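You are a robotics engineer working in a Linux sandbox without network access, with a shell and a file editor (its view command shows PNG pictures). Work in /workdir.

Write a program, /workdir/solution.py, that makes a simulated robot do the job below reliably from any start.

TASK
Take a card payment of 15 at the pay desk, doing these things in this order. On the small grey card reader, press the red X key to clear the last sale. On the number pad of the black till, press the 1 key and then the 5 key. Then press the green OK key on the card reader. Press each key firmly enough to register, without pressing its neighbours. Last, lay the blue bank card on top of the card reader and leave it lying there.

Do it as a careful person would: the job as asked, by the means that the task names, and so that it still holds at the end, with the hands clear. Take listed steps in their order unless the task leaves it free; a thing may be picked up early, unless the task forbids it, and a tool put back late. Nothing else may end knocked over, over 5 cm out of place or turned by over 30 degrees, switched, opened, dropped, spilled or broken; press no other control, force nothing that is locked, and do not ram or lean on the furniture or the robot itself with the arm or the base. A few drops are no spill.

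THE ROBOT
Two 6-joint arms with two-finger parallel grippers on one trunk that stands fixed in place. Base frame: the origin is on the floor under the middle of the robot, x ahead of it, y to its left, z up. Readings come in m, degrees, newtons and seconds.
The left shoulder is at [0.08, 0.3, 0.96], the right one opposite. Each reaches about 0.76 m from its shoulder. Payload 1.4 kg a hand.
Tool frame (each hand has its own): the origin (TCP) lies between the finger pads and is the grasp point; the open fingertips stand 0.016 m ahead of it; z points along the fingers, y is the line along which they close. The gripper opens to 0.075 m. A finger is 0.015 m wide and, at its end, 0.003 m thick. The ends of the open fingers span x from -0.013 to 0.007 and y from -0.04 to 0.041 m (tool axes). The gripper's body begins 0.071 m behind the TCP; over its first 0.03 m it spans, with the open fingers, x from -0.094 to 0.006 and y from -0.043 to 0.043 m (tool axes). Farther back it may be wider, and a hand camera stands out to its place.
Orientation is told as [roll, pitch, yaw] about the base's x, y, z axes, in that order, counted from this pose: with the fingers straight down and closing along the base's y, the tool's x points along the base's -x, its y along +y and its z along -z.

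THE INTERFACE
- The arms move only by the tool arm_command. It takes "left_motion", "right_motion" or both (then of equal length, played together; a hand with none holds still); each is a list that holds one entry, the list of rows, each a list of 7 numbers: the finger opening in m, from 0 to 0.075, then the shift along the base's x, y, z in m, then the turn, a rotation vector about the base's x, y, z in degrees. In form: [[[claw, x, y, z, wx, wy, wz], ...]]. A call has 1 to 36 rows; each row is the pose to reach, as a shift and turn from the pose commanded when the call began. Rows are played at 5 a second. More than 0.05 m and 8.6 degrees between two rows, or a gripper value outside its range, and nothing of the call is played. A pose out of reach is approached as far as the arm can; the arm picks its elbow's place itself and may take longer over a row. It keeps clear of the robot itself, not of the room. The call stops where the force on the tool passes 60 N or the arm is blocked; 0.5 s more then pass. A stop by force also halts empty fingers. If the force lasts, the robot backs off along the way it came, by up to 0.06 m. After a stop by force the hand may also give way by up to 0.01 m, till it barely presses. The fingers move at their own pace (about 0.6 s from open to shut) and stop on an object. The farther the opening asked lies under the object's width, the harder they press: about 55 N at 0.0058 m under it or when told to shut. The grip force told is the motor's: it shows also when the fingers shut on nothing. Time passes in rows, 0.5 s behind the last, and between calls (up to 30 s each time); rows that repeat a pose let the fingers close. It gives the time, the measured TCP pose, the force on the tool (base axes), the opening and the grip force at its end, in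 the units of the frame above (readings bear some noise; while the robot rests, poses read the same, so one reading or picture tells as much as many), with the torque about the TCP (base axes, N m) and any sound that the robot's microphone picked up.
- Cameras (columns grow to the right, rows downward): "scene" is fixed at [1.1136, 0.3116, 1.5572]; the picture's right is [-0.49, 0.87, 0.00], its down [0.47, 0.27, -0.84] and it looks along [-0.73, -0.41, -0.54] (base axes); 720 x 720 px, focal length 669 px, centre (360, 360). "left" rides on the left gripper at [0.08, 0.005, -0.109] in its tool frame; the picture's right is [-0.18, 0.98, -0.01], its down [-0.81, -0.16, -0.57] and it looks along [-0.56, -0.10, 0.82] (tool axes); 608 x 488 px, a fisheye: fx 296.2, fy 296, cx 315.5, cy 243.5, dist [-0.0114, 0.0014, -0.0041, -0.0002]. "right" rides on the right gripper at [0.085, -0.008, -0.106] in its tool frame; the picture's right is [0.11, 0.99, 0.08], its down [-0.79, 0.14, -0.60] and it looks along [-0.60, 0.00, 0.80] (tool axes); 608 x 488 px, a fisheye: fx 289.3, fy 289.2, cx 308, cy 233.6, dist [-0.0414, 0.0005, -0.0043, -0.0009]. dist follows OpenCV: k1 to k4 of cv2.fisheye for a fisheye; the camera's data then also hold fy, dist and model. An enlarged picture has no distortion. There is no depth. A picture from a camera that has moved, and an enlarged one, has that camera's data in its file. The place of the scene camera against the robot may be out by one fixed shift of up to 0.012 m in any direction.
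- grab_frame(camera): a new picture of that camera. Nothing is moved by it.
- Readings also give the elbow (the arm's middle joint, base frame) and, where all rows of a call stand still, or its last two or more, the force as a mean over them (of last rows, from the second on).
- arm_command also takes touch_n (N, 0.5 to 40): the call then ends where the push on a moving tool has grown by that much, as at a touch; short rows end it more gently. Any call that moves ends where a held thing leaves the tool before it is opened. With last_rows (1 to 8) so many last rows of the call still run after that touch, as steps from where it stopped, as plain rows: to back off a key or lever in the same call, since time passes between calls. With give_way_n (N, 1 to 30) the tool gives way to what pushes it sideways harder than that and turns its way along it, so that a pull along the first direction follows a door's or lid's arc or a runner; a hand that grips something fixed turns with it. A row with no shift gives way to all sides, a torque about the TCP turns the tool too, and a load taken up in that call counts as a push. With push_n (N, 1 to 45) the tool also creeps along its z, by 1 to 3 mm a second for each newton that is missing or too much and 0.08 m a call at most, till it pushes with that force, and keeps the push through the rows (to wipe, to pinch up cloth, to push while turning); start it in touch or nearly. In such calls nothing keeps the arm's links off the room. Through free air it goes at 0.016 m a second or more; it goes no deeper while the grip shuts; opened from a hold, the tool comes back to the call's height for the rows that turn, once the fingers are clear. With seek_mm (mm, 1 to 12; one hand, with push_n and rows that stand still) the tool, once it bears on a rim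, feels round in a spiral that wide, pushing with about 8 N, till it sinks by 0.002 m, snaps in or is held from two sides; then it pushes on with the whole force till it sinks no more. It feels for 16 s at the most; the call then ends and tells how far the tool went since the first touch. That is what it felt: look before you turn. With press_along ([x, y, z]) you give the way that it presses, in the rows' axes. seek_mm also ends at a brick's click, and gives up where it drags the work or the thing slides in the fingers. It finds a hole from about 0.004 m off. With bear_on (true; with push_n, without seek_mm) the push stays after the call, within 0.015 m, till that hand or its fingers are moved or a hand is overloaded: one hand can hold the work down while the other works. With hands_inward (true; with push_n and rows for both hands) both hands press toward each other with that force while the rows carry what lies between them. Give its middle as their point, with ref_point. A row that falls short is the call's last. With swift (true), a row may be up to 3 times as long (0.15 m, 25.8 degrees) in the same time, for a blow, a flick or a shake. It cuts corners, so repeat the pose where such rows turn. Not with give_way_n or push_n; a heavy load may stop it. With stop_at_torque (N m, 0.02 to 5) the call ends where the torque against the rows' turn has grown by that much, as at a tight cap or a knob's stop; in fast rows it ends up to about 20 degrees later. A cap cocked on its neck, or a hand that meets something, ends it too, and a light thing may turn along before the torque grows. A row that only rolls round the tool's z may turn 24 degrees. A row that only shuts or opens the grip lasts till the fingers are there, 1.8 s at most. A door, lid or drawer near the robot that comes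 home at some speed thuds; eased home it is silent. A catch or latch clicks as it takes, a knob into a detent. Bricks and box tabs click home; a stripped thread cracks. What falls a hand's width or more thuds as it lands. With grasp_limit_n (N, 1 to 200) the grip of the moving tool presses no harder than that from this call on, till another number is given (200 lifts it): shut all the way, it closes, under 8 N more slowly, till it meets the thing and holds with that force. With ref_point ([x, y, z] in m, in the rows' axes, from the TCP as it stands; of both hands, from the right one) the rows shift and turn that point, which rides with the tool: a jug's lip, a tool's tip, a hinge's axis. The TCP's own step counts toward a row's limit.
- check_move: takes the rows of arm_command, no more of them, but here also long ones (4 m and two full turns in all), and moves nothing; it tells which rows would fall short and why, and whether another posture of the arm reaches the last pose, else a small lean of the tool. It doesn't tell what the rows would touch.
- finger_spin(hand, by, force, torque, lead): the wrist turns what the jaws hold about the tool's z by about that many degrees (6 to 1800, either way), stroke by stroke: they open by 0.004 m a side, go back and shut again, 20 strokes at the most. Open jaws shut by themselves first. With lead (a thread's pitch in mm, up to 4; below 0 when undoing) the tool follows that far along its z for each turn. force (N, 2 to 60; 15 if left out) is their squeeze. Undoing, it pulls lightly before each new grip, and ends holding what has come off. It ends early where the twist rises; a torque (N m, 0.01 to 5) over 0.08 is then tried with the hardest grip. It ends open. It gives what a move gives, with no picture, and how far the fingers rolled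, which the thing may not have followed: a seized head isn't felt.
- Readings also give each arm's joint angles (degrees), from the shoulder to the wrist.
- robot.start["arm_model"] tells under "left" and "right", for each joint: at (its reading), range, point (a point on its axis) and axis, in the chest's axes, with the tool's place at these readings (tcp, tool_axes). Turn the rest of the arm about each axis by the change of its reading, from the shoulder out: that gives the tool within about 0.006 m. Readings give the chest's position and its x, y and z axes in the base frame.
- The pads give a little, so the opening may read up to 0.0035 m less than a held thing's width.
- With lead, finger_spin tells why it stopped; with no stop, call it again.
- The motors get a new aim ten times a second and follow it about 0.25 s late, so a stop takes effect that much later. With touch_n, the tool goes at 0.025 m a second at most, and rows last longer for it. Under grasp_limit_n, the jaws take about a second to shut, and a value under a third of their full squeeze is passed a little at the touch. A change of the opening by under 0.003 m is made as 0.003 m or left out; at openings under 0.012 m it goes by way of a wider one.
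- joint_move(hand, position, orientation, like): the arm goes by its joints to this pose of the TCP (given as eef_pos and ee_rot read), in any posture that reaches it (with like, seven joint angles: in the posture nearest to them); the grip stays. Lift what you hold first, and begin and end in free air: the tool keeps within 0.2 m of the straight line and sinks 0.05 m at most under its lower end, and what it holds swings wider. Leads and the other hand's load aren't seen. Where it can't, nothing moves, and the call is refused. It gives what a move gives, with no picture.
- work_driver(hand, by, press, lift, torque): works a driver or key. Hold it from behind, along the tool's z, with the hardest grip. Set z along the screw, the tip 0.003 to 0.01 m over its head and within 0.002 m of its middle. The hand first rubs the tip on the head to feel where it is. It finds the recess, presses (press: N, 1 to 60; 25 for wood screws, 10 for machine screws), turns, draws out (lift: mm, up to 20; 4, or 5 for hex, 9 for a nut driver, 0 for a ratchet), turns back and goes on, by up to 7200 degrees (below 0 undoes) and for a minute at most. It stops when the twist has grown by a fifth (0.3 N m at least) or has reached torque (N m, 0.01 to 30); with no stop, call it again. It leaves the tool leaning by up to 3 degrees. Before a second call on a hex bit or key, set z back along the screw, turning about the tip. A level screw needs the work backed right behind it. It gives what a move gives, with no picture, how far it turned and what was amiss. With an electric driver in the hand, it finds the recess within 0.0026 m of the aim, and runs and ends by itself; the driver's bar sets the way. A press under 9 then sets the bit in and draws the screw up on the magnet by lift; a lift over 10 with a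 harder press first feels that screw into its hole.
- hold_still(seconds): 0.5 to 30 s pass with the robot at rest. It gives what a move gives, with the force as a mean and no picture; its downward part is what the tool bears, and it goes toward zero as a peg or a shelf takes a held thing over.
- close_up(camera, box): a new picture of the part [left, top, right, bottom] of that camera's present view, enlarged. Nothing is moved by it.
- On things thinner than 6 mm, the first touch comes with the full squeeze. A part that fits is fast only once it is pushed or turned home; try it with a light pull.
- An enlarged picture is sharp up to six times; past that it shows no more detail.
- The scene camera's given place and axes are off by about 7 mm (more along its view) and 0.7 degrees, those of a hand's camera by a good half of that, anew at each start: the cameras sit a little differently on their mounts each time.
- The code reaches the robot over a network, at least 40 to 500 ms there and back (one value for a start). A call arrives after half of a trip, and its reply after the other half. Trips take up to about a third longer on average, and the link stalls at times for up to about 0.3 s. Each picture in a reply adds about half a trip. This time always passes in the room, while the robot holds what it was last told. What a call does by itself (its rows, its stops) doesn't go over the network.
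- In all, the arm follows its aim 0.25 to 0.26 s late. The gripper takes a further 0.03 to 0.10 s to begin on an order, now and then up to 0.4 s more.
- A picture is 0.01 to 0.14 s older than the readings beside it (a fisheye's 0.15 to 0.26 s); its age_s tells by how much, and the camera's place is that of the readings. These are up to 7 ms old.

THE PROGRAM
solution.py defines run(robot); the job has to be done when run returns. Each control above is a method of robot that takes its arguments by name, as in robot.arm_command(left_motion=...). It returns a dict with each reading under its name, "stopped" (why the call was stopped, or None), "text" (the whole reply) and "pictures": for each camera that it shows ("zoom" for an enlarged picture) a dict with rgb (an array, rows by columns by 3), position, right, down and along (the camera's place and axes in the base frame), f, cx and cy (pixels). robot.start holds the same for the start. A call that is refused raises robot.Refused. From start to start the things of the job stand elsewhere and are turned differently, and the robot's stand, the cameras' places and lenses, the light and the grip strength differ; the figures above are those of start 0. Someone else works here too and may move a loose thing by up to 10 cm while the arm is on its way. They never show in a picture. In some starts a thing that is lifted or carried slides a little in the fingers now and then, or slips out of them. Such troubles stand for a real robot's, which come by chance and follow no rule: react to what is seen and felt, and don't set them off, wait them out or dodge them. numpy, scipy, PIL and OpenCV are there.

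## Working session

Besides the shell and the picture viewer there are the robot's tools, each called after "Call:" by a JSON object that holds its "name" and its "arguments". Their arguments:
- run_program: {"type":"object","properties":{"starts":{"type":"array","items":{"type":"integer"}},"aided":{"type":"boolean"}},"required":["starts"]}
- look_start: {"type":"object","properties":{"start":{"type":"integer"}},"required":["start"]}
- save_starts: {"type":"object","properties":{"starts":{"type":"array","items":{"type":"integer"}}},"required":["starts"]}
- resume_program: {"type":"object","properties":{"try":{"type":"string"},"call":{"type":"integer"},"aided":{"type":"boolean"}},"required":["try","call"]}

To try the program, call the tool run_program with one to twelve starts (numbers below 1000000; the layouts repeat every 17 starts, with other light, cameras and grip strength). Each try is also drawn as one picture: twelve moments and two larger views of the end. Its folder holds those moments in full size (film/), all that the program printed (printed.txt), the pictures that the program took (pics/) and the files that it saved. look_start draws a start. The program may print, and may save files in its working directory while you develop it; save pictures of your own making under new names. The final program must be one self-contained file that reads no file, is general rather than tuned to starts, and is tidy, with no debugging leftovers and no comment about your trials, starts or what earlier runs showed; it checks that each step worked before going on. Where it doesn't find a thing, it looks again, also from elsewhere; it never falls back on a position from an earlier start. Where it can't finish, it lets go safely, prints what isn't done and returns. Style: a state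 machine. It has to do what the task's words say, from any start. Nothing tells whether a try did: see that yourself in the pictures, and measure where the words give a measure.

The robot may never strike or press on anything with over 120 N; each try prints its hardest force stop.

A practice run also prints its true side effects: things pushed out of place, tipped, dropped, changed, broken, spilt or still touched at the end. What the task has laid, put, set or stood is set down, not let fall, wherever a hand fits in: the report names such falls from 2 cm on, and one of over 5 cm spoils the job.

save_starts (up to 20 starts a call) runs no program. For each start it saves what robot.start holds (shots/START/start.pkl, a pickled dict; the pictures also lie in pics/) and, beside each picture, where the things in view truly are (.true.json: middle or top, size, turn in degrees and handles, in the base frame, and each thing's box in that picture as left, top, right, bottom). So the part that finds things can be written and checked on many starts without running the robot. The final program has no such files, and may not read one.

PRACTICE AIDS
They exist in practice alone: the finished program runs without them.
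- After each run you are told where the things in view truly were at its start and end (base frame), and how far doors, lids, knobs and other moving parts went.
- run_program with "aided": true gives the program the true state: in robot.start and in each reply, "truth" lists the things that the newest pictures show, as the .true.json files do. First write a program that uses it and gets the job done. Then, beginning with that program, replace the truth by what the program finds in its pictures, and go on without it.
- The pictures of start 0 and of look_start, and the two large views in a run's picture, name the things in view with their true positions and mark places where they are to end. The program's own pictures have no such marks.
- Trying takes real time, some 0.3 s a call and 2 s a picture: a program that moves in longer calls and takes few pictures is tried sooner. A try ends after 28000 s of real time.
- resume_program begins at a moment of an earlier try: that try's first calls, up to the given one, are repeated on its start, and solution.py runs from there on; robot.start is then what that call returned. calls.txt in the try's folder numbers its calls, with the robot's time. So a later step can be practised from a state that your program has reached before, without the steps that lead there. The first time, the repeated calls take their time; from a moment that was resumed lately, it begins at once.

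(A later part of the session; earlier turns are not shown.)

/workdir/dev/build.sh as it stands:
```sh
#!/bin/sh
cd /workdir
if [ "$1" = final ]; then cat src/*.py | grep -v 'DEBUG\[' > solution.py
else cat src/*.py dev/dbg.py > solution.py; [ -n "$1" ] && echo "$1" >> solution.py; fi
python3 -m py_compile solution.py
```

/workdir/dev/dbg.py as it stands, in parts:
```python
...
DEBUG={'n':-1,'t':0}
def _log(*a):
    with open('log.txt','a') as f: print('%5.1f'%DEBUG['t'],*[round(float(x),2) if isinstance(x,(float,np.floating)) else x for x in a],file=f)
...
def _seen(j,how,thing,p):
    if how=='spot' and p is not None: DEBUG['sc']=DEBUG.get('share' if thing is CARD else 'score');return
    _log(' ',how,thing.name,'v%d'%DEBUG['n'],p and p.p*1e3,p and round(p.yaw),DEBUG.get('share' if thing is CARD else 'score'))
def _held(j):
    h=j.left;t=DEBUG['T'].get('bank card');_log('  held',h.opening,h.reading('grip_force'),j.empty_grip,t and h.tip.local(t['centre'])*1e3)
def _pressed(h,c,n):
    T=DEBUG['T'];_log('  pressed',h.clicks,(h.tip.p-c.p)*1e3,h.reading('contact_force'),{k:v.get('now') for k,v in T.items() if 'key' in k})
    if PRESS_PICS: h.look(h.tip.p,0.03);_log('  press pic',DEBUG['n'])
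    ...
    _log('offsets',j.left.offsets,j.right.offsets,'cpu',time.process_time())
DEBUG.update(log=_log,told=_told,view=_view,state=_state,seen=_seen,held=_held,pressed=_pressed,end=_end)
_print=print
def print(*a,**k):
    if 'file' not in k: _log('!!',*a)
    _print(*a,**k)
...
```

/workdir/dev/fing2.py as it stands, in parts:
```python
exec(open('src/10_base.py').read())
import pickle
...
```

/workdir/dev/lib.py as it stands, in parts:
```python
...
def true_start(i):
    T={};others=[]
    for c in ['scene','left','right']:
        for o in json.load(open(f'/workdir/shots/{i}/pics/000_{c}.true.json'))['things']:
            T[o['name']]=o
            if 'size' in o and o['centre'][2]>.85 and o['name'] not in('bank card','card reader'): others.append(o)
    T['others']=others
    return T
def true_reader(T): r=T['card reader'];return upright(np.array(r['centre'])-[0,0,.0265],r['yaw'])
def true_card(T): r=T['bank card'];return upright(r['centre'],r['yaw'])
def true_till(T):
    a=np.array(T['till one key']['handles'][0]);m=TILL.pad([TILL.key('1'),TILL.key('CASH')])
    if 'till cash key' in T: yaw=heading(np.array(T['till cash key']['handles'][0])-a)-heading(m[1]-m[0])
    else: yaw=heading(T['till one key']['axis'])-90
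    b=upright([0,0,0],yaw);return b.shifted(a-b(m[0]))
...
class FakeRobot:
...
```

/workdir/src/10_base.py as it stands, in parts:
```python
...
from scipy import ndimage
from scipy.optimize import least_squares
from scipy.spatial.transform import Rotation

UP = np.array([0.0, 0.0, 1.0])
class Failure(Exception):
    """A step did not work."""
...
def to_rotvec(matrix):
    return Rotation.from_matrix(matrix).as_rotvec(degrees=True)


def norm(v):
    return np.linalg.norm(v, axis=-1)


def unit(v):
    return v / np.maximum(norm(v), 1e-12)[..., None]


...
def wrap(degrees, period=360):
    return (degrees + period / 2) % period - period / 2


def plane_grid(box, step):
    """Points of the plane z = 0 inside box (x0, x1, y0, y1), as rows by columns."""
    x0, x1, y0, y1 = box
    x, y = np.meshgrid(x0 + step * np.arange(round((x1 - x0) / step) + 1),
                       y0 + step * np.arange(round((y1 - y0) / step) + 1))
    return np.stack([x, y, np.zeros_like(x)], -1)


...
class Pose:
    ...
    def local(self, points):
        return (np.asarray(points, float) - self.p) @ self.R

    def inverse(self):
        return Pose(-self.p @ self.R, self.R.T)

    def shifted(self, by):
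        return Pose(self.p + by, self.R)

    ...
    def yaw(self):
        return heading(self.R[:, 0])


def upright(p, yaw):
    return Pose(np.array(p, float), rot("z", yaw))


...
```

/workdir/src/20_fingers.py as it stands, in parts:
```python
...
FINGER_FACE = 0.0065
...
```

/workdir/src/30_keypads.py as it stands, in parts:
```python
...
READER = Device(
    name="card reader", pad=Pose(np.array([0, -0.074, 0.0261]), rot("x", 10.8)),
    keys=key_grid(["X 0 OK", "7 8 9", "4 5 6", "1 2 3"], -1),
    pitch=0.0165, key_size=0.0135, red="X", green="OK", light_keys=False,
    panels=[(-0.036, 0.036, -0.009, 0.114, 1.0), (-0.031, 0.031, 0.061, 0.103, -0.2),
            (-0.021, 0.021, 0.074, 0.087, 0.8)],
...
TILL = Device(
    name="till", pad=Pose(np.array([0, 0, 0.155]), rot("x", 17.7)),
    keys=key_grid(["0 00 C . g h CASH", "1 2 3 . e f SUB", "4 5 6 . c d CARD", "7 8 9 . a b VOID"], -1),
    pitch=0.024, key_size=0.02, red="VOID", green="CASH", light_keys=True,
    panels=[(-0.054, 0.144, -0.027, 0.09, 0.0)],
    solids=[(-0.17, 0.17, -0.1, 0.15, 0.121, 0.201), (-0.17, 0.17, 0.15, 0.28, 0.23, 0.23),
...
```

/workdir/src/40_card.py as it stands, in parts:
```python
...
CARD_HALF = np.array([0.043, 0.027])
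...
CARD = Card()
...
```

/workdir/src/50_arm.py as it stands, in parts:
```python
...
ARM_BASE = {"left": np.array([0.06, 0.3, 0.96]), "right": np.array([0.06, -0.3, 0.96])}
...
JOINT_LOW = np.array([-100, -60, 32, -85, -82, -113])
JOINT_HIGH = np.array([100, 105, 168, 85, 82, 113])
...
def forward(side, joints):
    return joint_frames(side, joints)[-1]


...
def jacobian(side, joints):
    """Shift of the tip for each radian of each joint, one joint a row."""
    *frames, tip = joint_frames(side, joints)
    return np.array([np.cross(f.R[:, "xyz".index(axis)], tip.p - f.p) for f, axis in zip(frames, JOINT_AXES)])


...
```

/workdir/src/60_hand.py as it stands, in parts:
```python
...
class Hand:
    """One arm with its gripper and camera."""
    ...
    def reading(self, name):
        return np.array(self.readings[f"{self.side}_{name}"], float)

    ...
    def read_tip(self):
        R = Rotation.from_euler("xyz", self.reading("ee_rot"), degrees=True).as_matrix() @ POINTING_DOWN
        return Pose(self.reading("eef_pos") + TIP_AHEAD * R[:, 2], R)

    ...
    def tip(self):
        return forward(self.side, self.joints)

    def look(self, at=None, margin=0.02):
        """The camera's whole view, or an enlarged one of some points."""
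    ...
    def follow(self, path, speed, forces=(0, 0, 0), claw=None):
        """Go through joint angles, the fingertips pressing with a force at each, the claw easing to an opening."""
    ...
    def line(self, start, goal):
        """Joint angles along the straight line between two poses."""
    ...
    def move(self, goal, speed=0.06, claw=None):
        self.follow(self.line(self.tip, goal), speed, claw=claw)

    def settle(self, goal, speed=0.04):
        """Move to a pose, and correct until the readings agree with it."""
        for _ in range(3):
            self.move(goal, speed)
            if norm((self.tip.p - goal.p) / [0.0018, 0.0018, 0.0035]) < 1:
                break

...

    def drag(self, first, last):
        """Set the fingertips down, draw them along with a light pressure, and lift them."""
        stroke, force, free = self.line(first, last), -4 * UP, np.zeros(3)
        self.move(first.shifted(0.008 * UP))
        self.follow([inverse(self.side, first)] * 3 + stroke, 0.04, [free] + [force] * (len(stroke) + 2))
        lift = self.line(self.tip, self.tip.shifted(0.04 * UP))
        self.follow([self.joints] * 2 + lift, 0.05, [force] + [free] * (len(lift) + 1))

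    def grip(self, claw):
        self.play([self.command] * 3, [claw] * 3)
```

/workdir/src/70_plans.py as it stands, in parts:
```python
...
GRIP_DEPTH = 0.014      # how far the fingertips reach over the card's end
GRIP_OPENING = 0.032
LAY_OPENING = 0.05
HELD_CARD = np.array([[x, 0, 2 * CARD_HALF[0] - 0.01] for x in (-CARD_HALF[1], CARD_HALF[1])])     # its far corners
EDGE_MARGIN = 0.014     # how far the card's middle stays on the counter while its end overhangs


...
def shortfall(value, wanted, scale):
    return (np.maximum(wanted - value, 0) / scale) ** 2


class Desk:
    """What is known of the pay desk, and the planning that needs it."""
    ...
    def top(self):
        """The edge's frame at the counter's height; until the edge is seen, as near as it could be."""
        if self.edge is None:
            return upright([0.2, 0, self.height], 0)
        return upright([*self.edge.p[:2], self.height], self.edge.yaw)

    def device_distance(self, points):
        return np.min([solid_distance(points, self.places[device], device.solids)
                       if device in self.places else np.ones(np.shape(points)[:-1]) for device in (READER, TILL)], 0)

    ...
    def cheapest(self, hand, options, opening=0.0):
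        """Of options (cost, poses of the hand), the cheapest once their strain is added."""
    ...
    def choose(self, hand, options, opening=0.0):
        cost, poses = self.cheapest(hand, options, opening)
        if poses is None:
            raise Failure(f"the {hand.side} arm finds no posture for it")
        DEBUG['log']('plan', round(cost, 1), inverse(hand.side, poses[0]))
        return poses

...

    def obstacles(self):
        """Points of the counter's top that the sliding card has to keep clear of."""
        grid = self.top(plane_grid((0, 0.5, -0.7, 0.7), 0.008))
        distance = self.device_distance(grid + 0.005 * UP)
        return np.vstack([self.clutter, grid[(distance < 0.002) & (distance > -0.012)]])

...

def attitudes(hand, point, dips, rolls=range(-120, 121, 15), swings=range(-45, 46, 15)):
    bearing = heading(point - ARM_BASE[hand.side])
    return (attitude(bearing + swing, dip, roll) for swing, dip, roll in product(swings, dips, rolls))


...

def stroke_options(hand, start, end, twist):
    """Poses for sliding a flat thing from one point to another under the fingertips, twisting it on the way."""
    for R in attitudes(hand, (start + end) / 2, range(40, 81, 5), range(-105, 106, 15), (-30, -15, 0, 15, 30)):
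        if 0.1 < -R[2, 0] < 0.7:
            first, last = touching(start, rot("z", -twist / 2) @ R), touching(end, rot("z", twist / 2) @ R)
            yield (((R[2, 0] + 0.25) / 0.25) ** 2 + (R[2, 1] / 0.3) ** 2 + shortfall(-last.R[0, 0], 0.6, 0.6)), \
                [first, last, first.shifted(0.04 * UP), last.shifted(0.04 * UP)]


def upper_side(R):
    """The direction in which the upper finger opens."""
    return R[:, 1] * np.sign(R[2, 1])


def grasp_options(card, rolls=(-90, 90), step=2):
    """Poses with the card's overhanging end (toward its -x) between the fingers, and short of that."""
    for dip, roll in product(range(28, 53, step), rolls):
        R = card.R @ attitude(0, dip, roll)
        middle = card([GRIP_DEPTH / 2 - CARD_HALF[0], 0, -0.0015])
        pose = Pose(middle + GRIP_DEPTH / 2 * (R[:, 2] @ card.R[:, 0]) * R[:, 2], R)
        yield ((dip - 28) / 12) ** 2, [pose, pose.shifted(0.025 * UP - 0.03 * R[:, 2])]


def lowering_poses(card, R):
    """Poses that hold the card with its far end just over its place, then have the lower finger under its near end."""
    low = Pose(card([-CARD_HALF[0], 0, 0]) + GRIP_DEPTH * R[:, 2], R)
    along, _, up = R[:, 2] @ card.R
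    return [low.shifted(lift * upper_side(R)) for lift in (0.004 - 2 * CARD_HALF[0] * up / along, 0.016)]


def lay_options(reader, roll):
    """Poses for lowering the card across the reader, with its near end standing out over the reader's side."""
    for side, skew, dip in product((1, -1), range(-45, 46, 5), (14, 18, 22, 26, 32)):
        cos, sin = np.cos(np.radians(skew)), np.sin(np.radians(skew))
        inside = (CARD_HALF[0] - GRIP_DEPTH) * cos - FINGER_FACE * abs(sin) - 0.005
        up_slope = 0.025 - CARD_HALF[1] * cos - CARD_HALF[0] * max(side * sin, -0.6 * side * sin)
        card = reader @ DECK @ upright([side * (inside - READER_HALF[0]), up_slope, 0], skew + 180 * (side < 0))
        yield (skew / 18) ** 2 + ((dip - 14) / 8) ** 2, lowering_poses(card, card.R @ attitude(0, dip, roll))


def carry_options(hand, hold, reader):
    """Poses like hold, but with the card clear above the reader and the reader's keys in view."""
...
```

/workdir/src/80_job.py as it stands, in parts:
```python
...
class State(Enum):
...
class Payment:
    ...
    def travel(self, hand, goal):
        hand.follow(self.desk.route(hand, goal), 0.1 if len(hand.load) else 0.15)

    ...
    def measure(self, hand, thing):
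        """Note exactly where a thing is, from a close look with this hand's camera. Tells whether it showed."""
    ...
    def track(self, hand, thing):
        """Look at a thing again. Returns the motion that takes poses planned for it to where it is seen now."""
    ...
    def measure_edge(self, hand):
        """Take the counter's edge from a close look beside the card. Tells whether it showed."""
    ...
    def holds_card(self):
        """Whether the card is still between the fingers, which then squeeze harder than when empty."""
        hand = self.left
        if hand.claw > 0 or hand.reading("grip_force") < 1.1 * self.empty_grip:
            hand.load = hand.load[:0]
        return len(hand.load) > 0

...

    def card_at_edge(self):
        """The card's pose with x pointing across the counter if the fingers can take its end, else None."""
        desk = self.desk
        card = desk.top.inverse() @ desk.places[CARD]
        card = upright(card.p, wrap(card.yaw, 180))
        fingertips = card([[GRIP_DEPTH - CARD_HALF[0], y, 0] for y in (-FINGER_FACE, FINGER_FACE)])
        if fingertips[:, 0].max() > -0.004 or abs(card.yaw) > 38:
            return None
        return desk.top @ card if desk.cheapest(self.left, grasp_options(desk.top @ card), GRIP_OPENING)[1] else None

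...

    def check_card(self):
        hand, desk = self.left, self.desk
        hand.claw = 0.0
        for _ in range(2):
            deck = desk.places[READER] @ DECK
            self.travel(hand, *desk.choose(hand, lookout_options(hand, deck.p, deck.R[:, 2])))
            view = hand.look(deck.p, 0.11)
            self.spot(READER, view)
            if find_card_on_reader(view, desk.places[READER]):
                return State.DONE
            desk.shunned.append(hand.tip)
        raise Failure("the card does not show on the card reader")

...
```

```bash
cd /workdir && python3 - <<'E'
import pickle
st=pickle.load(open('shots/0/start.pkl','rb'));m=st['arm_model']['left'];print([j['range'] for j in m['joints']] if 'joints' in m else m)
p='src/70_plans.py';s=open(p).read()
i=s.index('    def obstacles(self)');j=s.index('def attitudes(')
s=s[:i]+'''    def grasps(self, hand, step=2):
        """A function that gives the options for taking the card, each with the cost of laying it afterwards."""
        laying = {roll: min(self.cheapest(hand, lay_options(self.places[READER], roll), LAY_OPENING)[0], 30)
                  for roll in (-90, 90)}
        return lambda card: [(cost + laying[roll] - min(laying.values()), poses)
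                             for roll in laying for cost, poses in grasp_options(card, roll, step)]


'''+s[j:]
i=s.index('def stroke_options');j=s.index('def upper_side')
s=s[:i]+'''def hover_options(hand, card):
    """Poses just beyond the card from which the hand's camera sees all of it."""
    for R, height in product(attitudes(hand, card.p, range(45, 81, 5), (-30, 0, 30), (-20, 0, 20)), (0.045, 0.08)):
        pose = Pose(card.p + height * UP - 0.025 * unit(R[:, 0] * [1, 1, 0]), R)
        yield ((R[2, 0] + 0.3) / 0.25) ** 2 + (R[2, 1] / 0.2) ** 2 + 20 * height, [pose]


def stroke_options(hand, start, end):
    """Poses that draw the lower rim of the shut fingertips over the counter from one point to another."""
    for R in attitudes(hand, (start + end) / 2, range(40, 81, 5), range(-60, 61, 20), (-30, -15, 0, 15, 30)):
        if 0.15 < -R[2, 0] < 0.75:
            first, last = (Pose(point - FINGER_FACE * R[:, 0], R) for point in (start, end))
            yield ((R[2, 0] + 0.3) / 0.25) ** 2 + (R[2, 1] / 0.2) ** 2, [first, last, first.shifted(0.03 * UP)]


'''+s[j:]
s=s.replace('''def grasp_options(card, rolls=(-90, 90), step=2):''','''def grasp_options(card, roll, step):''').replace("for dip, roll in product(range(28, 53, step), rolls):","for dip in range(28, 53, step):")
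s=s.replace('''EDGE_MARGIN = 0.014     # how far the card's middle stays on the counter while its end overhangs
''','')
open(p,'w').write(s)

open('src/75_push.py','w').write('''# ---------------------------------------------------------------- sliding the card
# Points of the counter's top are complex numbers here, in the edge's frame; turns are in radians.

EDGE_MARGIN = 0.014     # how far the card's middle stays on the counter while its end overhangs
SAFE_MARGIN = 0.03      # and how far until the last, short push
FRICTION_ARM = 0.037    # mean lever of the friction under the card
MAP_STEP = 0.004


def rim_pushes():
    """Straight pushes on the card's rim that don't slip, in its frame: points, ways, the card's shifts and turns."""
    pushes = []
    for inward, along, slant, length in product((1, 1j, -1, -1j), (-0.7, -0.35, 0, 0.35, 0.7),
                                                np.radians([-28, -14, 0, 14, 28]), (0.015, 0.03, 0.055)):
        rim = inward * (1j * along - 1)
        point, way = complex(*CARD_HALF * [rim.real, rim.imag]), length * inward * np.exp(1j * slant)
        turn = steepest = 0.0
        for step in [way / 8] * 8:
            step *= np.exp(-1j * turn)
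            spin = (point.conjugate() * step).imag / (FRICTION_ARM ** 2 + abs(point) ** 2)
            steepest = max(steepest, abs(np.angle((step - 1j * spin * point) / inward, deg=True)))
            turn += spin
        if steepest < 33:
            pushes.append((point, way, way + point * (1 - np.exp(1j * turn)), turn))
    return map(np.array, zip(*pushes))


def grasp_costs(desk, hand, middle):
    """A function that tells how awkward it is to take the card at a place along the edge, with a yaw."""
    places, yaws = middle + np.arange(-0.3, 0.31, 0.03), np.arange(-24, 25, 12)
    grasps = desk.grasps(hand, step=6)
    costs = [[0.5 * min(desk.cheapest(hand, grasps(desk.top @ upright([EDGE_MARGIN, place, 0], yaw)), GRIP_OPENING)[0], 80)
              + (yaw / 14) ** 2 for yaw in yaws] for place in places]
    return RegularGridInterpolator((places, yaws), costs, bounds_error=False, fill_value=np.inf)


def next_push(desk, hand):
    """The first push of a series that brings the card to the edge: its point, its way and the card's pose after it."""
    def room(distances, at):
        at = (at - complex(*grid[0, 0, :2])) / MAP_STEP
        return ndimage.map_coordinates(distances, [at.imag, at.real], order=0, mode="nearest")

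    def on_top(at):
        return desk.top([at.real, at.imag, 0])

    start = desk.top.inverse() @ desk.places[CARD]
    grid = plane_grid((-0.06, 0.6, start.p[1] - 0.4, start.p[1] + 0.4), MAP_STEP)
    to_devices = desk.device_distance(desk.top(grid) + 0.005 * UP)
    to_things = np.minimum(to_devices, KDTree(desk.clutter[:, :2]).query(desk.top(grid)[..., :2])[0])
    shoulder = complex(*desk.top.local(ARM_BASE[hand.side])[:2])
    outline = np.array([complex(*CARD_HALF * corner) for corner in product((-1, -0.33, 0.33, 1), (-1, 0, 1))])
    points, ways, shifts, turns = rim_pushes()
    taking = grasp_costs(desk, hand, start.p[1])

    here, facing = complex(*start.p[:2]), np.exp(1j * np.radians(start.yaw))
    at, axis, cost, first = np.array([[here]]), np.array([[facing]]), 0.0, np.arange(len(ways))
    best = (np.inf, 0, 1)
    for depth in range(12):
        way, shift = axis * ways, axis * shifts
        finger = at + axis * points - 0.01 * way / abs(way)
        away = np.cos(np.angle(way / (finger - shoulder)))      # fingertips that are pushed away from the arm jam
        cost = cost + 1 + (turns / 0.6) ** 2 + shortfall(-away, 0, 0.15) + shortfall(finger.real, 0.016, 0.003) \\
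            + shortfall(room(to_devices, finger), 0.04, 0.008) + shortfall(room(to_things, finger), 0.016, 0.004)
        first = np.broadcast_to(first, cost.shape)
        for last in (True, False):
            share = (at.real - EDGE_MARGIN) / np.maximum(-shift.real, 1e-6) if last else np.ones(cost.shape)
            ends, axes = at + share * shift, axis * np.exp(1j * share * turns)
            if last:
                fits = (share > 0) & (share < 1.2) & (share * abs(way) < 0.035)
            else:
                fits = (ends.real > np.minimum(at.real, SAFE_MARGIN)) & (cost < best[0] - 1)
            ends, axes = ends[fits], axes[fits]
            gaps = room(to_things, ends[:, None] + axes[:, None] * outline).min(1)
            total = cost[fits] + shortfall(gaps, 0.02, 0.014) + shortfall(gaps, 0.008, 0.003)
            if last and fits.any():
                total += taking((ends.imag, wrap(np.angle(axes, deg=True), 180)))
                best = min(best, (total.min(), first[fits][total.argmin()], 1 if depth else share[fits][total.argmin()]))
        order = np.argsort(total + ends.real / 0.05 + 1.5 * abs(axes.imag))
        cells = np.round([ends.real / 0.012, ends.imag / 0.016, np.angle(axes ** 2) / 0.35]).T @ [1e6, 1e3, 1]
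        keep = order[np.sort(np.unique(cells[order], return_index=True)[1])[:500], None]
        at, axis, cost, first = ends[keep], axes[keep], total[keep], first[fits][keep]
    cost, push, share = best
    if cost == np.inf:
        raise Failure("there is no way to slide the card to the edge")
    point = here + facing * points[push]
    DEBUG['log']('push', cost, 'at', start.p[:2] * 1000, round(wrap(start.yaw, 180)), 'point', np.round(points[push] * 1000), 'way', np.round(share * facing * ways[push] * 1000), 'turn', np.degrees(share * turns[push]))
    return (on_top(point), on_top(point + share * facing * ways[push]) - on_top(point),
            upright(on_top(here + share * facing * shifts[push]), desk.places[CARD].yaw + np.degrees(share * turns[push])))


''')
p='src/10_base.py';s=open(p).read()
s=s.replace('from scipy.optimize import least_squares\n','from scipy.interpolate import RegularGridInterpolator\nfrom scipy.optimize import least_squares\nfrom scipy.spatial import KDTree\n')
open(p,'w').write(s)

p='src/60_hand.py';s=open(p).read()
i=s.index('    def drag(');j=s.index('    def grip(')
s=s[:i]+'''    def stroke(self, first, last):
        """Set the fingertips down, draw them along with a light pressure until they have arrived, and lift them."""
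        force, free = -2 * UP, np.zeros(3)
        self.move(first.shifted(0.01 * UP))
        path = self.line(first, last)
        self.follow([inverse(self.side, first)] * 3 + path, 0.03, [free] + [force] * (len(path) + 2))
        aim = last
        for _ in range(2):
            missing = (last.p - self.tip.p) * [1, 1, 0]
            if 0.002 < norm(missing) < 0.02:
                path, aim = self.line(aim, aim.shifted(missing)), aim.shifted(missing)
                self.follow(path, 0.02, force)
        DEBUG['log']('stroke end', (self.tip.p - last.p) * 1000, (aim.p - last.p) * 1000)
        lift = self.line(self.tip, self.tip.shifted(0.03 * UP - 0.006 * unit(last.p - first.p)))
        self.follow([self.joints] * 2 + lift, 0.06, [force] + [free] * (len(lift) + 1))

'''+s[j:]
open(p,'w').write(s)

p='src/80_job.py';s=open(p).read()
i=s.index('    def card_at_edge');j=s.index('    def check_card')
s=s[:i]+'''    def can_take_card(self):
        """Whether the card's end stands out far enough over the edge, at a place where the hand can take it."""
        desk = self.desk
        card = desk.top.inverse() @ desk.places[CARD]
        card = upright(card.p, wrap(card.yaw, 180))
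        desk.places[CARD] = desk.top @ card
        fingertips = card([[GRIP_DEPTH - CARD_HALF[0], y, 0] for y in (-FINGER_FACE, FINGER_FACE)])
        return (fingertips[:, 0].max() < -0.008 and abs(card.yaw) < 32
                and desk.cheapest(self.left, desk.grasps(self.left)(desk.places[CARD]), GRIP_OPENING)[0] < 25)

    def slide_card(self):
        """Look where the card has got to; unless it can be taken there, give its rim one more push."""
        hand, desk = self.left, self.desk
        expected = desk.places[CARD]
        self.travel(hand, *desk.choose(hand, hover_options(hand, expected)))
        if not self.measure(hand, CARD):
            desk.shunned.append(hand.tip)
            raise Failure("the card did not show clearly where it was expected")
        DEBUG['log']('missed by', (desk.places[CARD].p - expected.p) * 1000, wrap(desk.places[CARD].yaw - expected.yaw, 180))
        if norm(desk.places[CARD].p - expected.p) > 0.04:
            raise Failure("the card is not where it was expected")
        inside = desk.top.local(desk.places[CARD].p)[0]
        if inside < 0.09 and not self.measure_edge(hand) and inside < 0.055:
            desk.shunned.append(hand.tip)
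            raise Failure("the counter's edge does not show beside the card")
        if self.can_take_card():
            return State.TAKE_CARD
        point, way, after = next_push(desk, hand)
        point = point - 0.003 * UP - 0.001 * unit(way)
        first, last, above = desk.choose(hand, stroke_options(hand, point - 0.009 * unit(way), point + way))
        self.travel(hand, above)
        hand.stroke(first, last)
        desk.places[CARD] = after
        return State.SLIDE_CARD

    def take_card(self):
        """Raise the card's overhanging end with the lower finger, then shut the fingers on its faces."""
        hand, desk = self.left, self.desk
        grasp, ready = desk.choose(hand, desk.grasps(hand)(desk.places[CARD]), GRIP_OPENING)
        hand.claw = GRIP_OPENING
        self.travel(hand, ready)
        grasp = self.track(hand, CARD) @ grasp
        upper, across = upper_side(grasp.R), desk.top.R[:, 0]
        self.way_back = lowering_poses(desk.places[CARD].shifted(0.005 * across), grasp.R)
        hand.move(grasp.shifted(0.004 * UP - 0.026 * grasp.R[:, 2]))
        hand.settle(grasp, 0.03)
        DEBUG['film'](self)
        under = grasp.shifted(GRIP_OPENING / 2 * upper)
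        over_edge = under.shifted(0.01 * UP + 0.003 * across)
        raised = over_edge.shifted((-0.045 * grasp.R[2, 2] / upper[2] - GRIP_OPENING / 2) * upper)
        hand.follow(hand.line(grasp, under) + hand.line(under, over_edge) + hand.line(over_edge, raised), 0.02)
        DEBUG['film'](self)
        hand.follow([hand.joints] * 5, 0.02, claw=0.012)
        DEBUG['film'](self)
        hand.load = HELD_CARD
        hand.grip(0.0)
        DEBUG['held'](self)
        if not self.holds_card():
            raise Failure("the fingers hold nothing")
        hand.move(raised.shifted(0.03 * UP + 0.025 * across), 0.05)
        DEBUG['film'](self)
        if not self.holds_card():
            raise Failure("the card has slipped out of the fingers")
        return State.LAY_CARD

    def set_down(self, hold, release, clear):
        """Rest the held card's far end, let its near end down with the lower finger, and draw back."""
        hand = self.left
        down, back = hand.line(hold, release), hand.line(release, clear)
        hand.move(hold.shifted(0.02 * UP))
        hand.settle(hold, 0.03)
        DEBUG['held'](self)
        DEBUG['film'](self)
        if not self.holds_card():
            raise Failure("the card has slipped out of the fingers")
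        with suppress(Failure):
            hand.grip(0.012)
        hand.load = hand.load[:0]
        DEBUG['film'](self)
        hand.follow(down, 0.012, claw=LAY_OPENING)
        DEBUG['film'](self)
        hand.follow(back, 0.04)
        DEBUG['film'](self)

    def lay_card(self):
        hand, desk = self.left, self.desk
        roll = 90 * np.sign(self.way_back[0].R[2, 1])

        def options():
            """Laying it with the same face up or, at a cost, with the other one."""
            return [(cost + extra, poses) for sign, extra in ((1, 0), (-1, 15))
                    for cost, poses in lay_options(desk.places[READER], sign * roll)]

        hold, *_ = desk.choose(hand, options(), LAY_OPENING)
        self.travel(hand, *desk.choose(hand, carry_options(hand, hold, desk.places[READER])))
        self.track(hand, READER)
        alike = [(cost, poses) for cost, poses in options() if norm(to_rotvec(poses[0].R @ hold.R.T)) < 30]
        self.set_down(*desk.choose(hand, alike, LAY_OPENING))
        return State.CHECK_CARD

'''+s[j:]
open(p,'w').write(s)

p='src/70_plans.py';s=open(p).read()
i=s.index('def lowering_poses');j=s.index('def lay_options')
s=s[:i]+'''def lowering_poses(card, R):
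    """Poses with the held card's far end just over its place, the lower finger under its near end, and clear of it."""
    low = Pose(card([-CARD_HALF[0], 0, 0]) + GRIP_DEPTH * R[:, 2], R)
    along, _, up = R[:, 2] @ card.R
    hold, release = (low.shifted(lift * upper_side(R)) for lift in (0.004 - 2 * CARD_HALF[0] * up / along, 0.016))
    return [hold, release, release.shifted(-0.03 * card.R[:, 0])]


'''+s[j:]
open(p,'w').write(s)

p='dev/dbg.py';s=open(p).read()
s=s.replace("""    _log(' ',how,thing.name""","""    t=DEBUG['T'].get(thing.name)
    if how=='measure' and p is not None and t: DEBUG['err']=np.array(t['centre'])-p.p-[0,0,.0265*(thing is READER)]
    _log(' ',how,thing.name""")
i=s.index('def _held');j=s.index('def _pressed')
s=s[:i]+'''def _where(j):
    h=j.left;t=DEBUG['T'].get('bank card');r=DEBUG['T'].get('card reader')
    if not(t and r and 'err' in DEBUG): return ()
    return 'in hand',h.tip.local(t['centre']-DEBUG['err'])*1e3,'on reader',upright(r['centre'],r['yaw']).local(t['centre'])*1e3+[0,0,26.5],round(wrap(t['yaw']-r['yaw'],180)),'reader',np.array(r['centre'][:2])*1e3
def _held(j):
    h=j.left;_log('  held',h.opening,h.reading('grip_force'),j.empty_grip,*_where(j)[:2],'dip',round(np.degrees(np.arcsin(-h.tip.R[2,2]))),'lag',(h.read_tip.p-forward(h.side,h.command).p)*1e3)
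def _film(j):
    if FILM: j.left.look(j.left.tip([0,0,.025]),.06)
    _log('  film v%d'%DEBUG['n'],*_where(j))
'''+s[j:]
s=s.replace("held=_held,","held=_held,film=_film,").replace(",{k:v.get('now') for k,v in T.items() if 'key' in k}","")+"FILM=False\n"
open(p,'w').write(s)
E
cat dev/t8.py
cat > dev/t10.py <<'E'
exec(open('/workdir/dev/lib.py').read())
for i in map(int,sys.argv[1:]):
    T=true_start(i);d=Desk();h=Hand(FakeRobot(i),'left');h.claw=0
    d.places={READER:true_reader(T),TILL:true_till(T),CARD:true_card(T)};d.height=d.places[CARD].p[2]
    d.edge=upright([T['till one key']['handles'][0][0]-.29,0,0],0)
    d.clutter=np.vstack([np.array(o['centre'])+plane_grid((-.012,.012,-.012,.012),.008).reshape(-1,3) for o in T['others'] if 'token' in o['name']])
    out=[];DEBUG['log']=lambda *a:out.append('%.1f:%d,%d,%d'%(a[1],*a[3],a[4])) if a[0]=='push' else None
    t=time.time()
    for k in range(14):
        p,w,a=next_push(d,h);d.choose(h,stroke_options(h,p-.01*unit(w),p+w));d.places[CARD]=a
        if d.top.local(a.p)[0]<.016: break
    print(i,' '.join(out),'->',d.top.local(a.p)[:2]*1e3,round(wrap(a.yaw,180)),'%.1fs'%((time.time()-t)/(k+1)))
E
(python3 dev/t10.py 0 1 2 3 4 5 6 7 8 > /tmp/o1 2>&1 &  python3 dev/t10.py 9 10 11 12 13 14 15 16 > /tmp/o2 2>&1; wait; cat /tmp/o1 /tmp/o2)
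```

```text
{'at': [0.32, 4.81, 0.0, 87.34, 86.69, 90.35, -0.28], 'range': [[-148.0, 173.0], [-88.0, 118.0], [0.0, 0.0], [2.0, 175.0], [-88.0, 88.0], [2.0, 178.0], [-118.0, 118.0]], 'point': [[0.06, 0.3, -0.0409], [0.08, 0.2999, 0.0], [0.08, 0.2999, 0.0], [0.1021, 0.2997, 0.2631], [0.3492, 0.2983, 0.3138], [0.3902, 0.2981, 0.2406], [0.3514, 0.2986, 0.2045]], 'axis': [[0.0, 0.0, -1.0], [0.0056, 1.0, 0.0], [0.0, 0.0, 0.0], [0.0056, 1.0, 0.0], [0.0056, 1.0, 0.0], [0.9998, -0.0056, 0.0202], [-0.0202, -0.0059, 0.9998]], 'slides': [False, False, False, False, False, False, False], 'tcp': [0.3101, 0.2998, 0.0727], 'tool_axes': [[-0.9997, 0.0105, -0.0201], [0.0104, 0.9999, 0.0061], [0.0202, 0.0059, -0.9998]]}
exec(open('dev/lib.py').read())
np.set_printoptions(precision=0)
for i in range(17):
    T=true_start(i);r=FakeRobot(i);L,R=Hand(r,'left'),Hand(r,'right');d=Desk()
    d.places={READER:true_reader(T),TILL:true_till(T),CARD:true_card(T)};d.height=d.places[CARD].p[2];d.edge=upright([.33,.2,0],0)
    out=[];t0=time.time()
    for h,D,k in((L,READER,'X'),(L,READER,'OK'),(R,TILL,'1'),(R,TILL,'5')):
        c,p=d.cheapest(h,press_options(h,D,d.places[D],k));out.append('%s %.1f %s'%(k,c,p and inverse(h.side,p[0])[[2,4,5]]))
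    t1=time.time()
    for roll in(-90,90):
        c,p=d.cheapest(L,lay_options(d.places[READER],roll),.05);out.append('lay %.1f %s'%(c,p and round(wrap(heading(p[0].R[:,2])-d.places[READER].yaw,180))))
    t2=time.time();d.slide_path(L)
    print(i,*out,'t %.1f %.1f %.1f'%((t1-t0)/4,t2-t1,time.time()-t2))
0 5.5:205,144,5 4.3:154,159,-5 3.4:99,164,-5 2.5:45,168,-5 -> [ 14.  178.4] -4 0.6s
1 7.9:210,287,70 6.7:174,247,60 5.6:124,267,47 4.5:81,297,34 3.2:46,337,21 2.0:37,359,3 -> [ 14. 367.] -1 0.6s
2 3.8:122,159,-23 2.8:96,172,-16 1.7:43,167,-7 -> [ 14.  172.9] 0 0.5s
3 2.9:62,238,22 1.8:38,229,10 -> [ 14.  232.1] 1 0.5s
4 6.8:190,246,80 5.2:147,264,54 4.1:100,289,40 2.9:60,325,27 1.7:30,368,14 -> [ 14.  395.8] 0 0.7s
5 3.7:146,210,17 2.6:93,214,7 1.6:42,195,6 -> [ 14.  197.2] 0 0.5s
6 566.8:-35,304,16 -> [-13.6 255.4] 3 0.6s
7 2.7:91,247,3 1.7:39,232,1 -> [ 14.  219.8] -1 0.6s
8 2.9:84,302,-22 1.7:44,333,-7 -> [ 14.  332.7] -1 0.5s
9 3.8:139,232,-16 2.8:101,192,-17 1.7:47,188,-8 -> [ 14.  187.6] -1 0.6s
10 6.5:23,172,-65 4.0:32,121,-50 2.2:43,160,-19 -> [ 14.  162.4] -8 0.5s
11 4.7:41,422,-55 3.1:32,437,-36 1.9:31,412,-21 -> [ 14.  420.2] 0 0.5s
12 4.0:97,206,41 2.9:52,178,29 1.6:41,199,11 -> [ 14.  201.8] 0 0.5s
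13 4.5:87,70,8 3.5:80,124,8 2.3:33,103,-7 -> [ 14.  100.2] -12 0.5s
14 4.8:188,282,-10 3.8:134,268,-14 2.8:81,281,-14 1.8:38,316,-10 -> [ 14.  313.3] 0 0.6s
15 2.8:65,258,-14 1.7:46,208,-1 -> [ 14.  216.5] 0 0.6s
16 210.5:-9,547,63 -> [ 11.4 511. ] 33 0.6s
```

```bash
cd /workdir && python3 - <<'E'
p='src/60_hand.py';s=open(p).read()
s=s.replace('''    def settle(''','''    def lift(self, height):
        """Raise the fingertips straight up, leaving the wrist as it is."""
        path = [self.joints]
        for _ in range(4):
            turns = np.linalg.lstsq(jacobian(self.side, path[-1])[:3].T, height / 4 * UP, rcond=0.05)[0]
            path.append(np.clip(path[-1] + np.r_[np.degrees(turns), 0, 0, 0],
                                JOINT_LOW + self.offsets - 2, JOINT_HIGH + self.offsets + 2))
        self.follow(path[1:], 0.08)

    def settle(''')
open(p,'w').write(s)
p='src/80_job.py';s=open(p).read()
s=s.replace('''        hand.follow(back, 0.04)
        DEBUG['film'](self)
''','''        hand.follow(back, 0.04)
        DEBUG['film'](self)
        hand.lift(0.06)
''')
open(p,'w').write(s)
E
dev/build.sh "SKIP_KEYS=True;FILM=True"
```

```text
(no output)
```

Call:
{"name": "run_program", "arguments": {"starts": [0,1,19], "aided": true}}

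```text
start 0: the program ran to its end; ended at 1082 s after 627 calls; force stops 0; side effects: none; picture: runs/016_start0/film.png
truly, at the start (base frame, m): card reader cancel key middle [0.557, -0.003, 0.924], slid to -0.0 (shut 0.0, open 0.002); till one key middle [0.65, -0.27, 1.061], slid to -0.0 (shut 0.0, open 0.002); till five key middle [0.672, -0.295, 1.068], slid to -0.0 (shut 0.0, open 0.002); card reader enter key middle [0.563, 0.029, 0.924], slid to -0.0 (shut 0.0, open 0.002); bank card middle [0.565, 0.144, 0.9], turned -175.0 degrees; card reader middle [0.488, 0.027, 0.926], turned 79.0 degrees; salad token middle [0.461, 0.325, 0.902], turned -66.0 degrees; salad token middle [0.532, 0.382, 0.902], turned -169.0 degrees; salad token middle [0.506, 0.444, 0.902], turned -104.0 degrees; salad token middle [0.506, 0.517, 0.902], turned -148.0 degrees; card reader five key middle [0.528, 0.019, 0.93], slid to -0.0 (shut 0.0, open 0.002); salad token middle [0.428, 0.629, 0.902], turned -131.0 degrees; till cash key middle [0.623, -0.414, 1.053], slid to -0.0 (shut 0.0, open 0.002); index card middle [0.603, 0.526, 0.901], turned -46.0 degrees
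truly, at the end (base frame, m): card reader cancel key middle [0.557, -0.003, 0.924], slid to -0.0 (shut 0.0, open 0.002); till one key middle [0.65, -0.27, 1.061], slid to -0.0 (shut 0.0, open 0.002); till five key middle [0.672, -0.295, 1.068], slid to -0.0 (shut 0.0, open 0.002); card reader enter key middle [0.563, 0.029, 0.924], slid to -0.0 (shut 0.0, open 0.002); bank card middle [0.362, 0.221, 0.9], turned -2.0 degrees; card reader middle [0.488, 0.027, 0.926], turned 79.0 degrees; salad token middle [0.461, 0.325, 0.902], turned -66.0 degrees; salad token middle [0.506, 0.444, 0.902], turned -104.0 degrees; salad token middle [0.506, 0.517, 0.902], turned -148.0 degrees; salad token middle [0.532, 0.382, 0.902], turned -169.0 degrees; salad token middle [0.428, 0.629, 0.902], turned -131.0 degrees; till cash key middle [0.623, -0.414, 1.053], slid to -0.0 (shut 0.0, open 0.002); index card middle [0.603, 0.526, 0.901], turned -46.0 degrees; till void key middle [0.691, -0.416, 1.075], slid to -0.0 (shut 0.0, open 0.002)
truly, parts that move: card reader cancel key slides from 0 (shut) to 2 (open) mm: -0 at the start, -0 to -0 on the way, -0 at the end; till one key slides from 0 (shut) to 2 (open) mm: -0 at the start, -0 to -0 on the way, -0 at the end; till five key slides from 0 (shut) to 2 (open) mm: -0 at the start, -0 to -0 on the way, -0 at the end; card reader enter key slides from 0 (shut) to 2 (open) mm: -0 at the start, -0 to 2 on the way, -0 at the end; card reader five key slides from 0 (shut) to 2 (open) mm: -0 at the start, -0 to -0 on the way, -0 at the end; till cash key slides from 0 (shut) to 2 (open) mm: -0 at the start, -0 to -0 on the way, -0 at the end; till void key slides from 0 (shut) to 2 (open) mm: -0 at the start, -0 to -0 on the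 way, -0 at the end; till cash drawer slides from 0 (shut) to 300 (open) mm: 0 at the start, 0 to 0 on the way, 0 at the end
Trouble while picking up the card: the fingers hold nothing
Trouble while picking up the card: the fingers hold nothing
Trouble while picking up the card: the fingers hold nothing
Trouble while checking that the card lies on the card reader: the card does not show on the card reader
Trouble while checking that the card lies on the card reader: the card does not show on the card reader
Trouble while checking that the card lies on the card reader: the card does not show on the card reader
Trouble while checking that the card lies on the card reader: the card does not show on the card reader
Trouble while checking that the card lies on the card reader: the card does not show on the card reader
Trouble while picking up the card: the fingers hold nothing
Trouble while picking up the card: the fingers hold nothing
Trouble while picking up the card: the fingers hold nothing
Not done: picking up the card; laying the card on the card reader; checking that the card lies on the card reader

start 1: the program ran to its end; ended at 279 s after 163 calls; force stops 0; side effects: none; picture: runs/016_start1/film.png
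truly, at the start (base frame, m): card reader cancel key middle [0.387, 0.107, 0.919], slid to -0.0 (shut 0.0, open 0.002); till one key middle [0.602, -0.317, 1.055], slid to -0.0 (shut 0.0, open 0.002); till five key middle [0.623, -0.342, 1.063], slid to -0.0 (shut 0.0, open 0.002); card reader enter key middle [0.375, 0.077, 0.919], slid to -0.0 (shut 0.0, open 0.002); bank card middle [0.521, 0.287, 0.895], turned -110.0 degrees; card reader middle [0.449, 0.065, 0.921], turned -112.0 degrees; salad token middle [0.38, 0.432, 0.897], turned -19.0 degrees; salad token middle [0.472, 0.336, 0.897], turned -77.0 degrees; salad token middle [0.471, 0.4, 0.897], turned -115.0 degrees; card reader five key middle [0.411, 0.08, 0.925], slid to -0.0 (shut 0.0, open 0.002); salad token middle [0.393, 0.518, 0.897], turned -150.0 degrees; salad token middle [0.487, 0.469, 0.897], turned 172.0 degrees; till cash key middle [0.57, -0.459, 1.048], slid to -0.0 (shut 0.0, open 0.002); till void key middle [0.639, -0.464, 1.07], slid to -0.0 (shut 0.0, open 0.002); index card middle [0.585, 0.575, 0.895], turned -97.0 degrees; till cash drawer middle [0.625, -0.344, 0.931], slid to 0.0 (shut 0.0, open 0.3)
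truly, at the end (base frame, m): card reader cancel key middle [0.387, 0.107, 0.919], slid to -0.0 (shut 0.0, open 0.002); till one key middle [0.602, -0.317, 1.055], slid to -0.0 (shut 0.0, open 0.002); till five key middle [0.623, -0.342, 1.063], slid to -0.0 (shut 0.0, open 0.002); card reader enter key middle [0.375, 0.077, 0.919], slid to -0.0 (shut 0.0, open 0.002); bank card middle [0.436, 0.068, 0.931], turned 79.0 degrees; card reader middle [0.449, 0.065, 0.921], turned -112.0 degrees; salad token middle [0.38, 0.432, 0.897], turned -19.0 degrees; salad token middle [0.393, 0.518, 0.897], turned -150.0 degrees; salad token middle [0.471, 0.4, 0.897], turned -115.0 degrees; salad token middle [0.472, 0.336, 0.897], turned -77.0 degrees; salad token middle [0.487, 0.469, 0.897], turned 172.0 degrees; till cash key middle [0.57, -0.459, 1.048], slid to -0.0 (shut 0.0, open 0.002); till void key middle [0.639, -0.464, 1.07], slid to -0.0 (shut 0.0, open 0.002); card reader five key middle [0.411, 0.08, 0.925], slid to -0.0 (shut 0.0, open 0.002); index card middle [0.585, 0.575, 0.895], turned -97.0 degrees; till cash drawer middle [0.625, -0.344, 0.931], slid to 0.0 (shut 0.0, open 0.3)
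truly, parts that move: card reader cancel key slides from 0 (shut) to 2 (open) mm: -0 at the start, -0 to -0 on the way, -0 at the end; till one key slides from 0 (shut) to 2 (open) mm: -0 at the start, -0 to -0 on the way, -0 at the end; till five key slides from 0 (shut) to 2 (open) mm: -0 at the start, -0 to -0 on the way, -0 at the end; card reader enter key slides from 0 (shut) to 2 (open) mm: -0 at the start, -0 to 2 on the way, -0 at the end; card reader five key slides from 0 (shut) to 2 (open) mm: -0 at the start, -0 to -0 on the way, -0 at the end; till cash key slides from 0 (shut) to 2 (open) mm: -0 at the start, -0 to -0 on the way, -0 at the end; till void key slides from 0 (shut) to 2 (open) mm: -0 at the start, -0 to -0 on the way, -0 at the end; till cash drawer slides from 0 (shut) to 300 (open) mm: 0 at the start, 0 to 0 on the way, 0 at the end
Trouble while pressing OK on the card reader: the card reader is not where it was seen before
Trouble while picking up the card: the fingers hold nothing
Trouble while picking up the card: the fingers hold nothing
The payment is taken and the card lies on the card reader.

start 19: the program ran to its end; ended at 185 s after 88 calls; force stops 0; side effects: none; picture: runs/016_start19/film.png
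truly, at the start (base frame, m): card reader cancel key middle [0.664, 0.166, 0.927], slid to -0.0 (shut 0.0, open 0.002); till one key middle [0.617, -0.203, 1.064], slid to -0.0 (shut 0.0, open 0.002); till five key middle [0.639, -0.228, 1.071], slid to -0.0 (shut 0.0, open 0.002); card reader enter key middle [0.632, 0.174, 0.927], slid to -0.0 (shut 0.0, open 0.002); bank card middle [0.449, 0.159, 0.903], turned -23.0 degrees; card reader middle [0.63, 0.099, 0.929], turned 166.0 degrees; salad token middle [0.425, 0.386, 0.905], turned -62.0 degrees; salad token middle [0.46, 0.465, 0.905], turned -138.0 degrees; salad token middle [0.473, 0.526, 0.905], turned 99.0 degrees; salad token middle [0.434, 0.605, 0.905], turned -151.0 degrees; index card middle [0.572, 0.503, 0.904], turned -130.0 degrees; till cash key middle [0.588, -0.346, 1.056], slid to -0.0 (shut 0.0, open 0.002); card reader five key middle [0.64, 0.139, 0.933], slid to -0.0 (shut 0.0, open 0.002); rubber stamp middle [0.724, 0.334, 0.942], turned -72.0 degrees; till void key middle [0.656, -0.349, 1.078], slid to -0.0 (shut 0.0, open 0.002)
truly, at the end (base frame, m): card reader cancel key middle [0.666, 0.165, 0.927], slid to -0.0 (shut 0.0, open 0.002); till one key middle [0.617, -0.203, 1.064], slid to -0.0 (shut 0.0, open 0.002); till five key middle [0.639, -0.228, 1.071], slid to -0.0 (shut 0.0, open 0.002); card reader enter key middle [0.634, 0.174, 0.927], slid to -0.0 (shut 0.0, open 0.002); bank card middle [0.626, 0.108, 0.94], turned -12.0 degrees; card reader middle [0.631, 0.098, 0.929], turned 165.0 degrees; salad token middle [0.425, 0.386, 0.905], turned -62.0 degrees; salad token middle [0.46, 0.465, 0.905], turned -138.0 degrees; salad token middle [0.473, 0.526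, 0.905], turned 99.0 degrees; salad token middle [0.434, 0.605, 0.905], turned -151.0 degrees; till cash key middle [0.588, -0.346, 1.056], slid to -0.0 (shut 0.0, open 0.002); index card middle [0.572, 0.503, 0.904], turned -130.0 degrees; salad token middle [0.48, 0.702, 0.905], turned -67.0 degrees; till void key middle [0.656, -0.349, 1.078], slid to -0.0 (shut 0.0, open 0.002)
truly, parts that move: card reader cancel key slides from 0 (shut) to 2 (open) mm: -0 at the start, -0 to -0 on the way, -0 at the end; till one key slides from 0 (shut) to 2 (open) mm: -0 at the start, -0 to -0 on the way, -0 at the end; till five key slides from 0 (shut) to 2 (open) mm: -0 at the start, -0 to -0 on the way, -0 at the end; card reader enter key slides from 0 (shut) to 2 (open) mm: -0 at the start, -0 to 2 on the way, -0 at the end; till cash key slides from 0 (shut) to 2 (open) mm: -0 at the start, -0 to -0 on the way, -0 at the end; card reader five key slides from 0 (shut) to 2 (open) mm: -0 at the start, -0 to -0 on the way, -0 at the end; till void key slides from 0 (shut) to 2 (open) mm: -0 at the start, -0 to -0 on the way, -0 at the end; till cash drawer slides from 0 (shut) to 300 (open) mm: 0 at the start, 0 to 0 on the way, 0 at the end
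The payment is taken and the card lies on the card reader.
```

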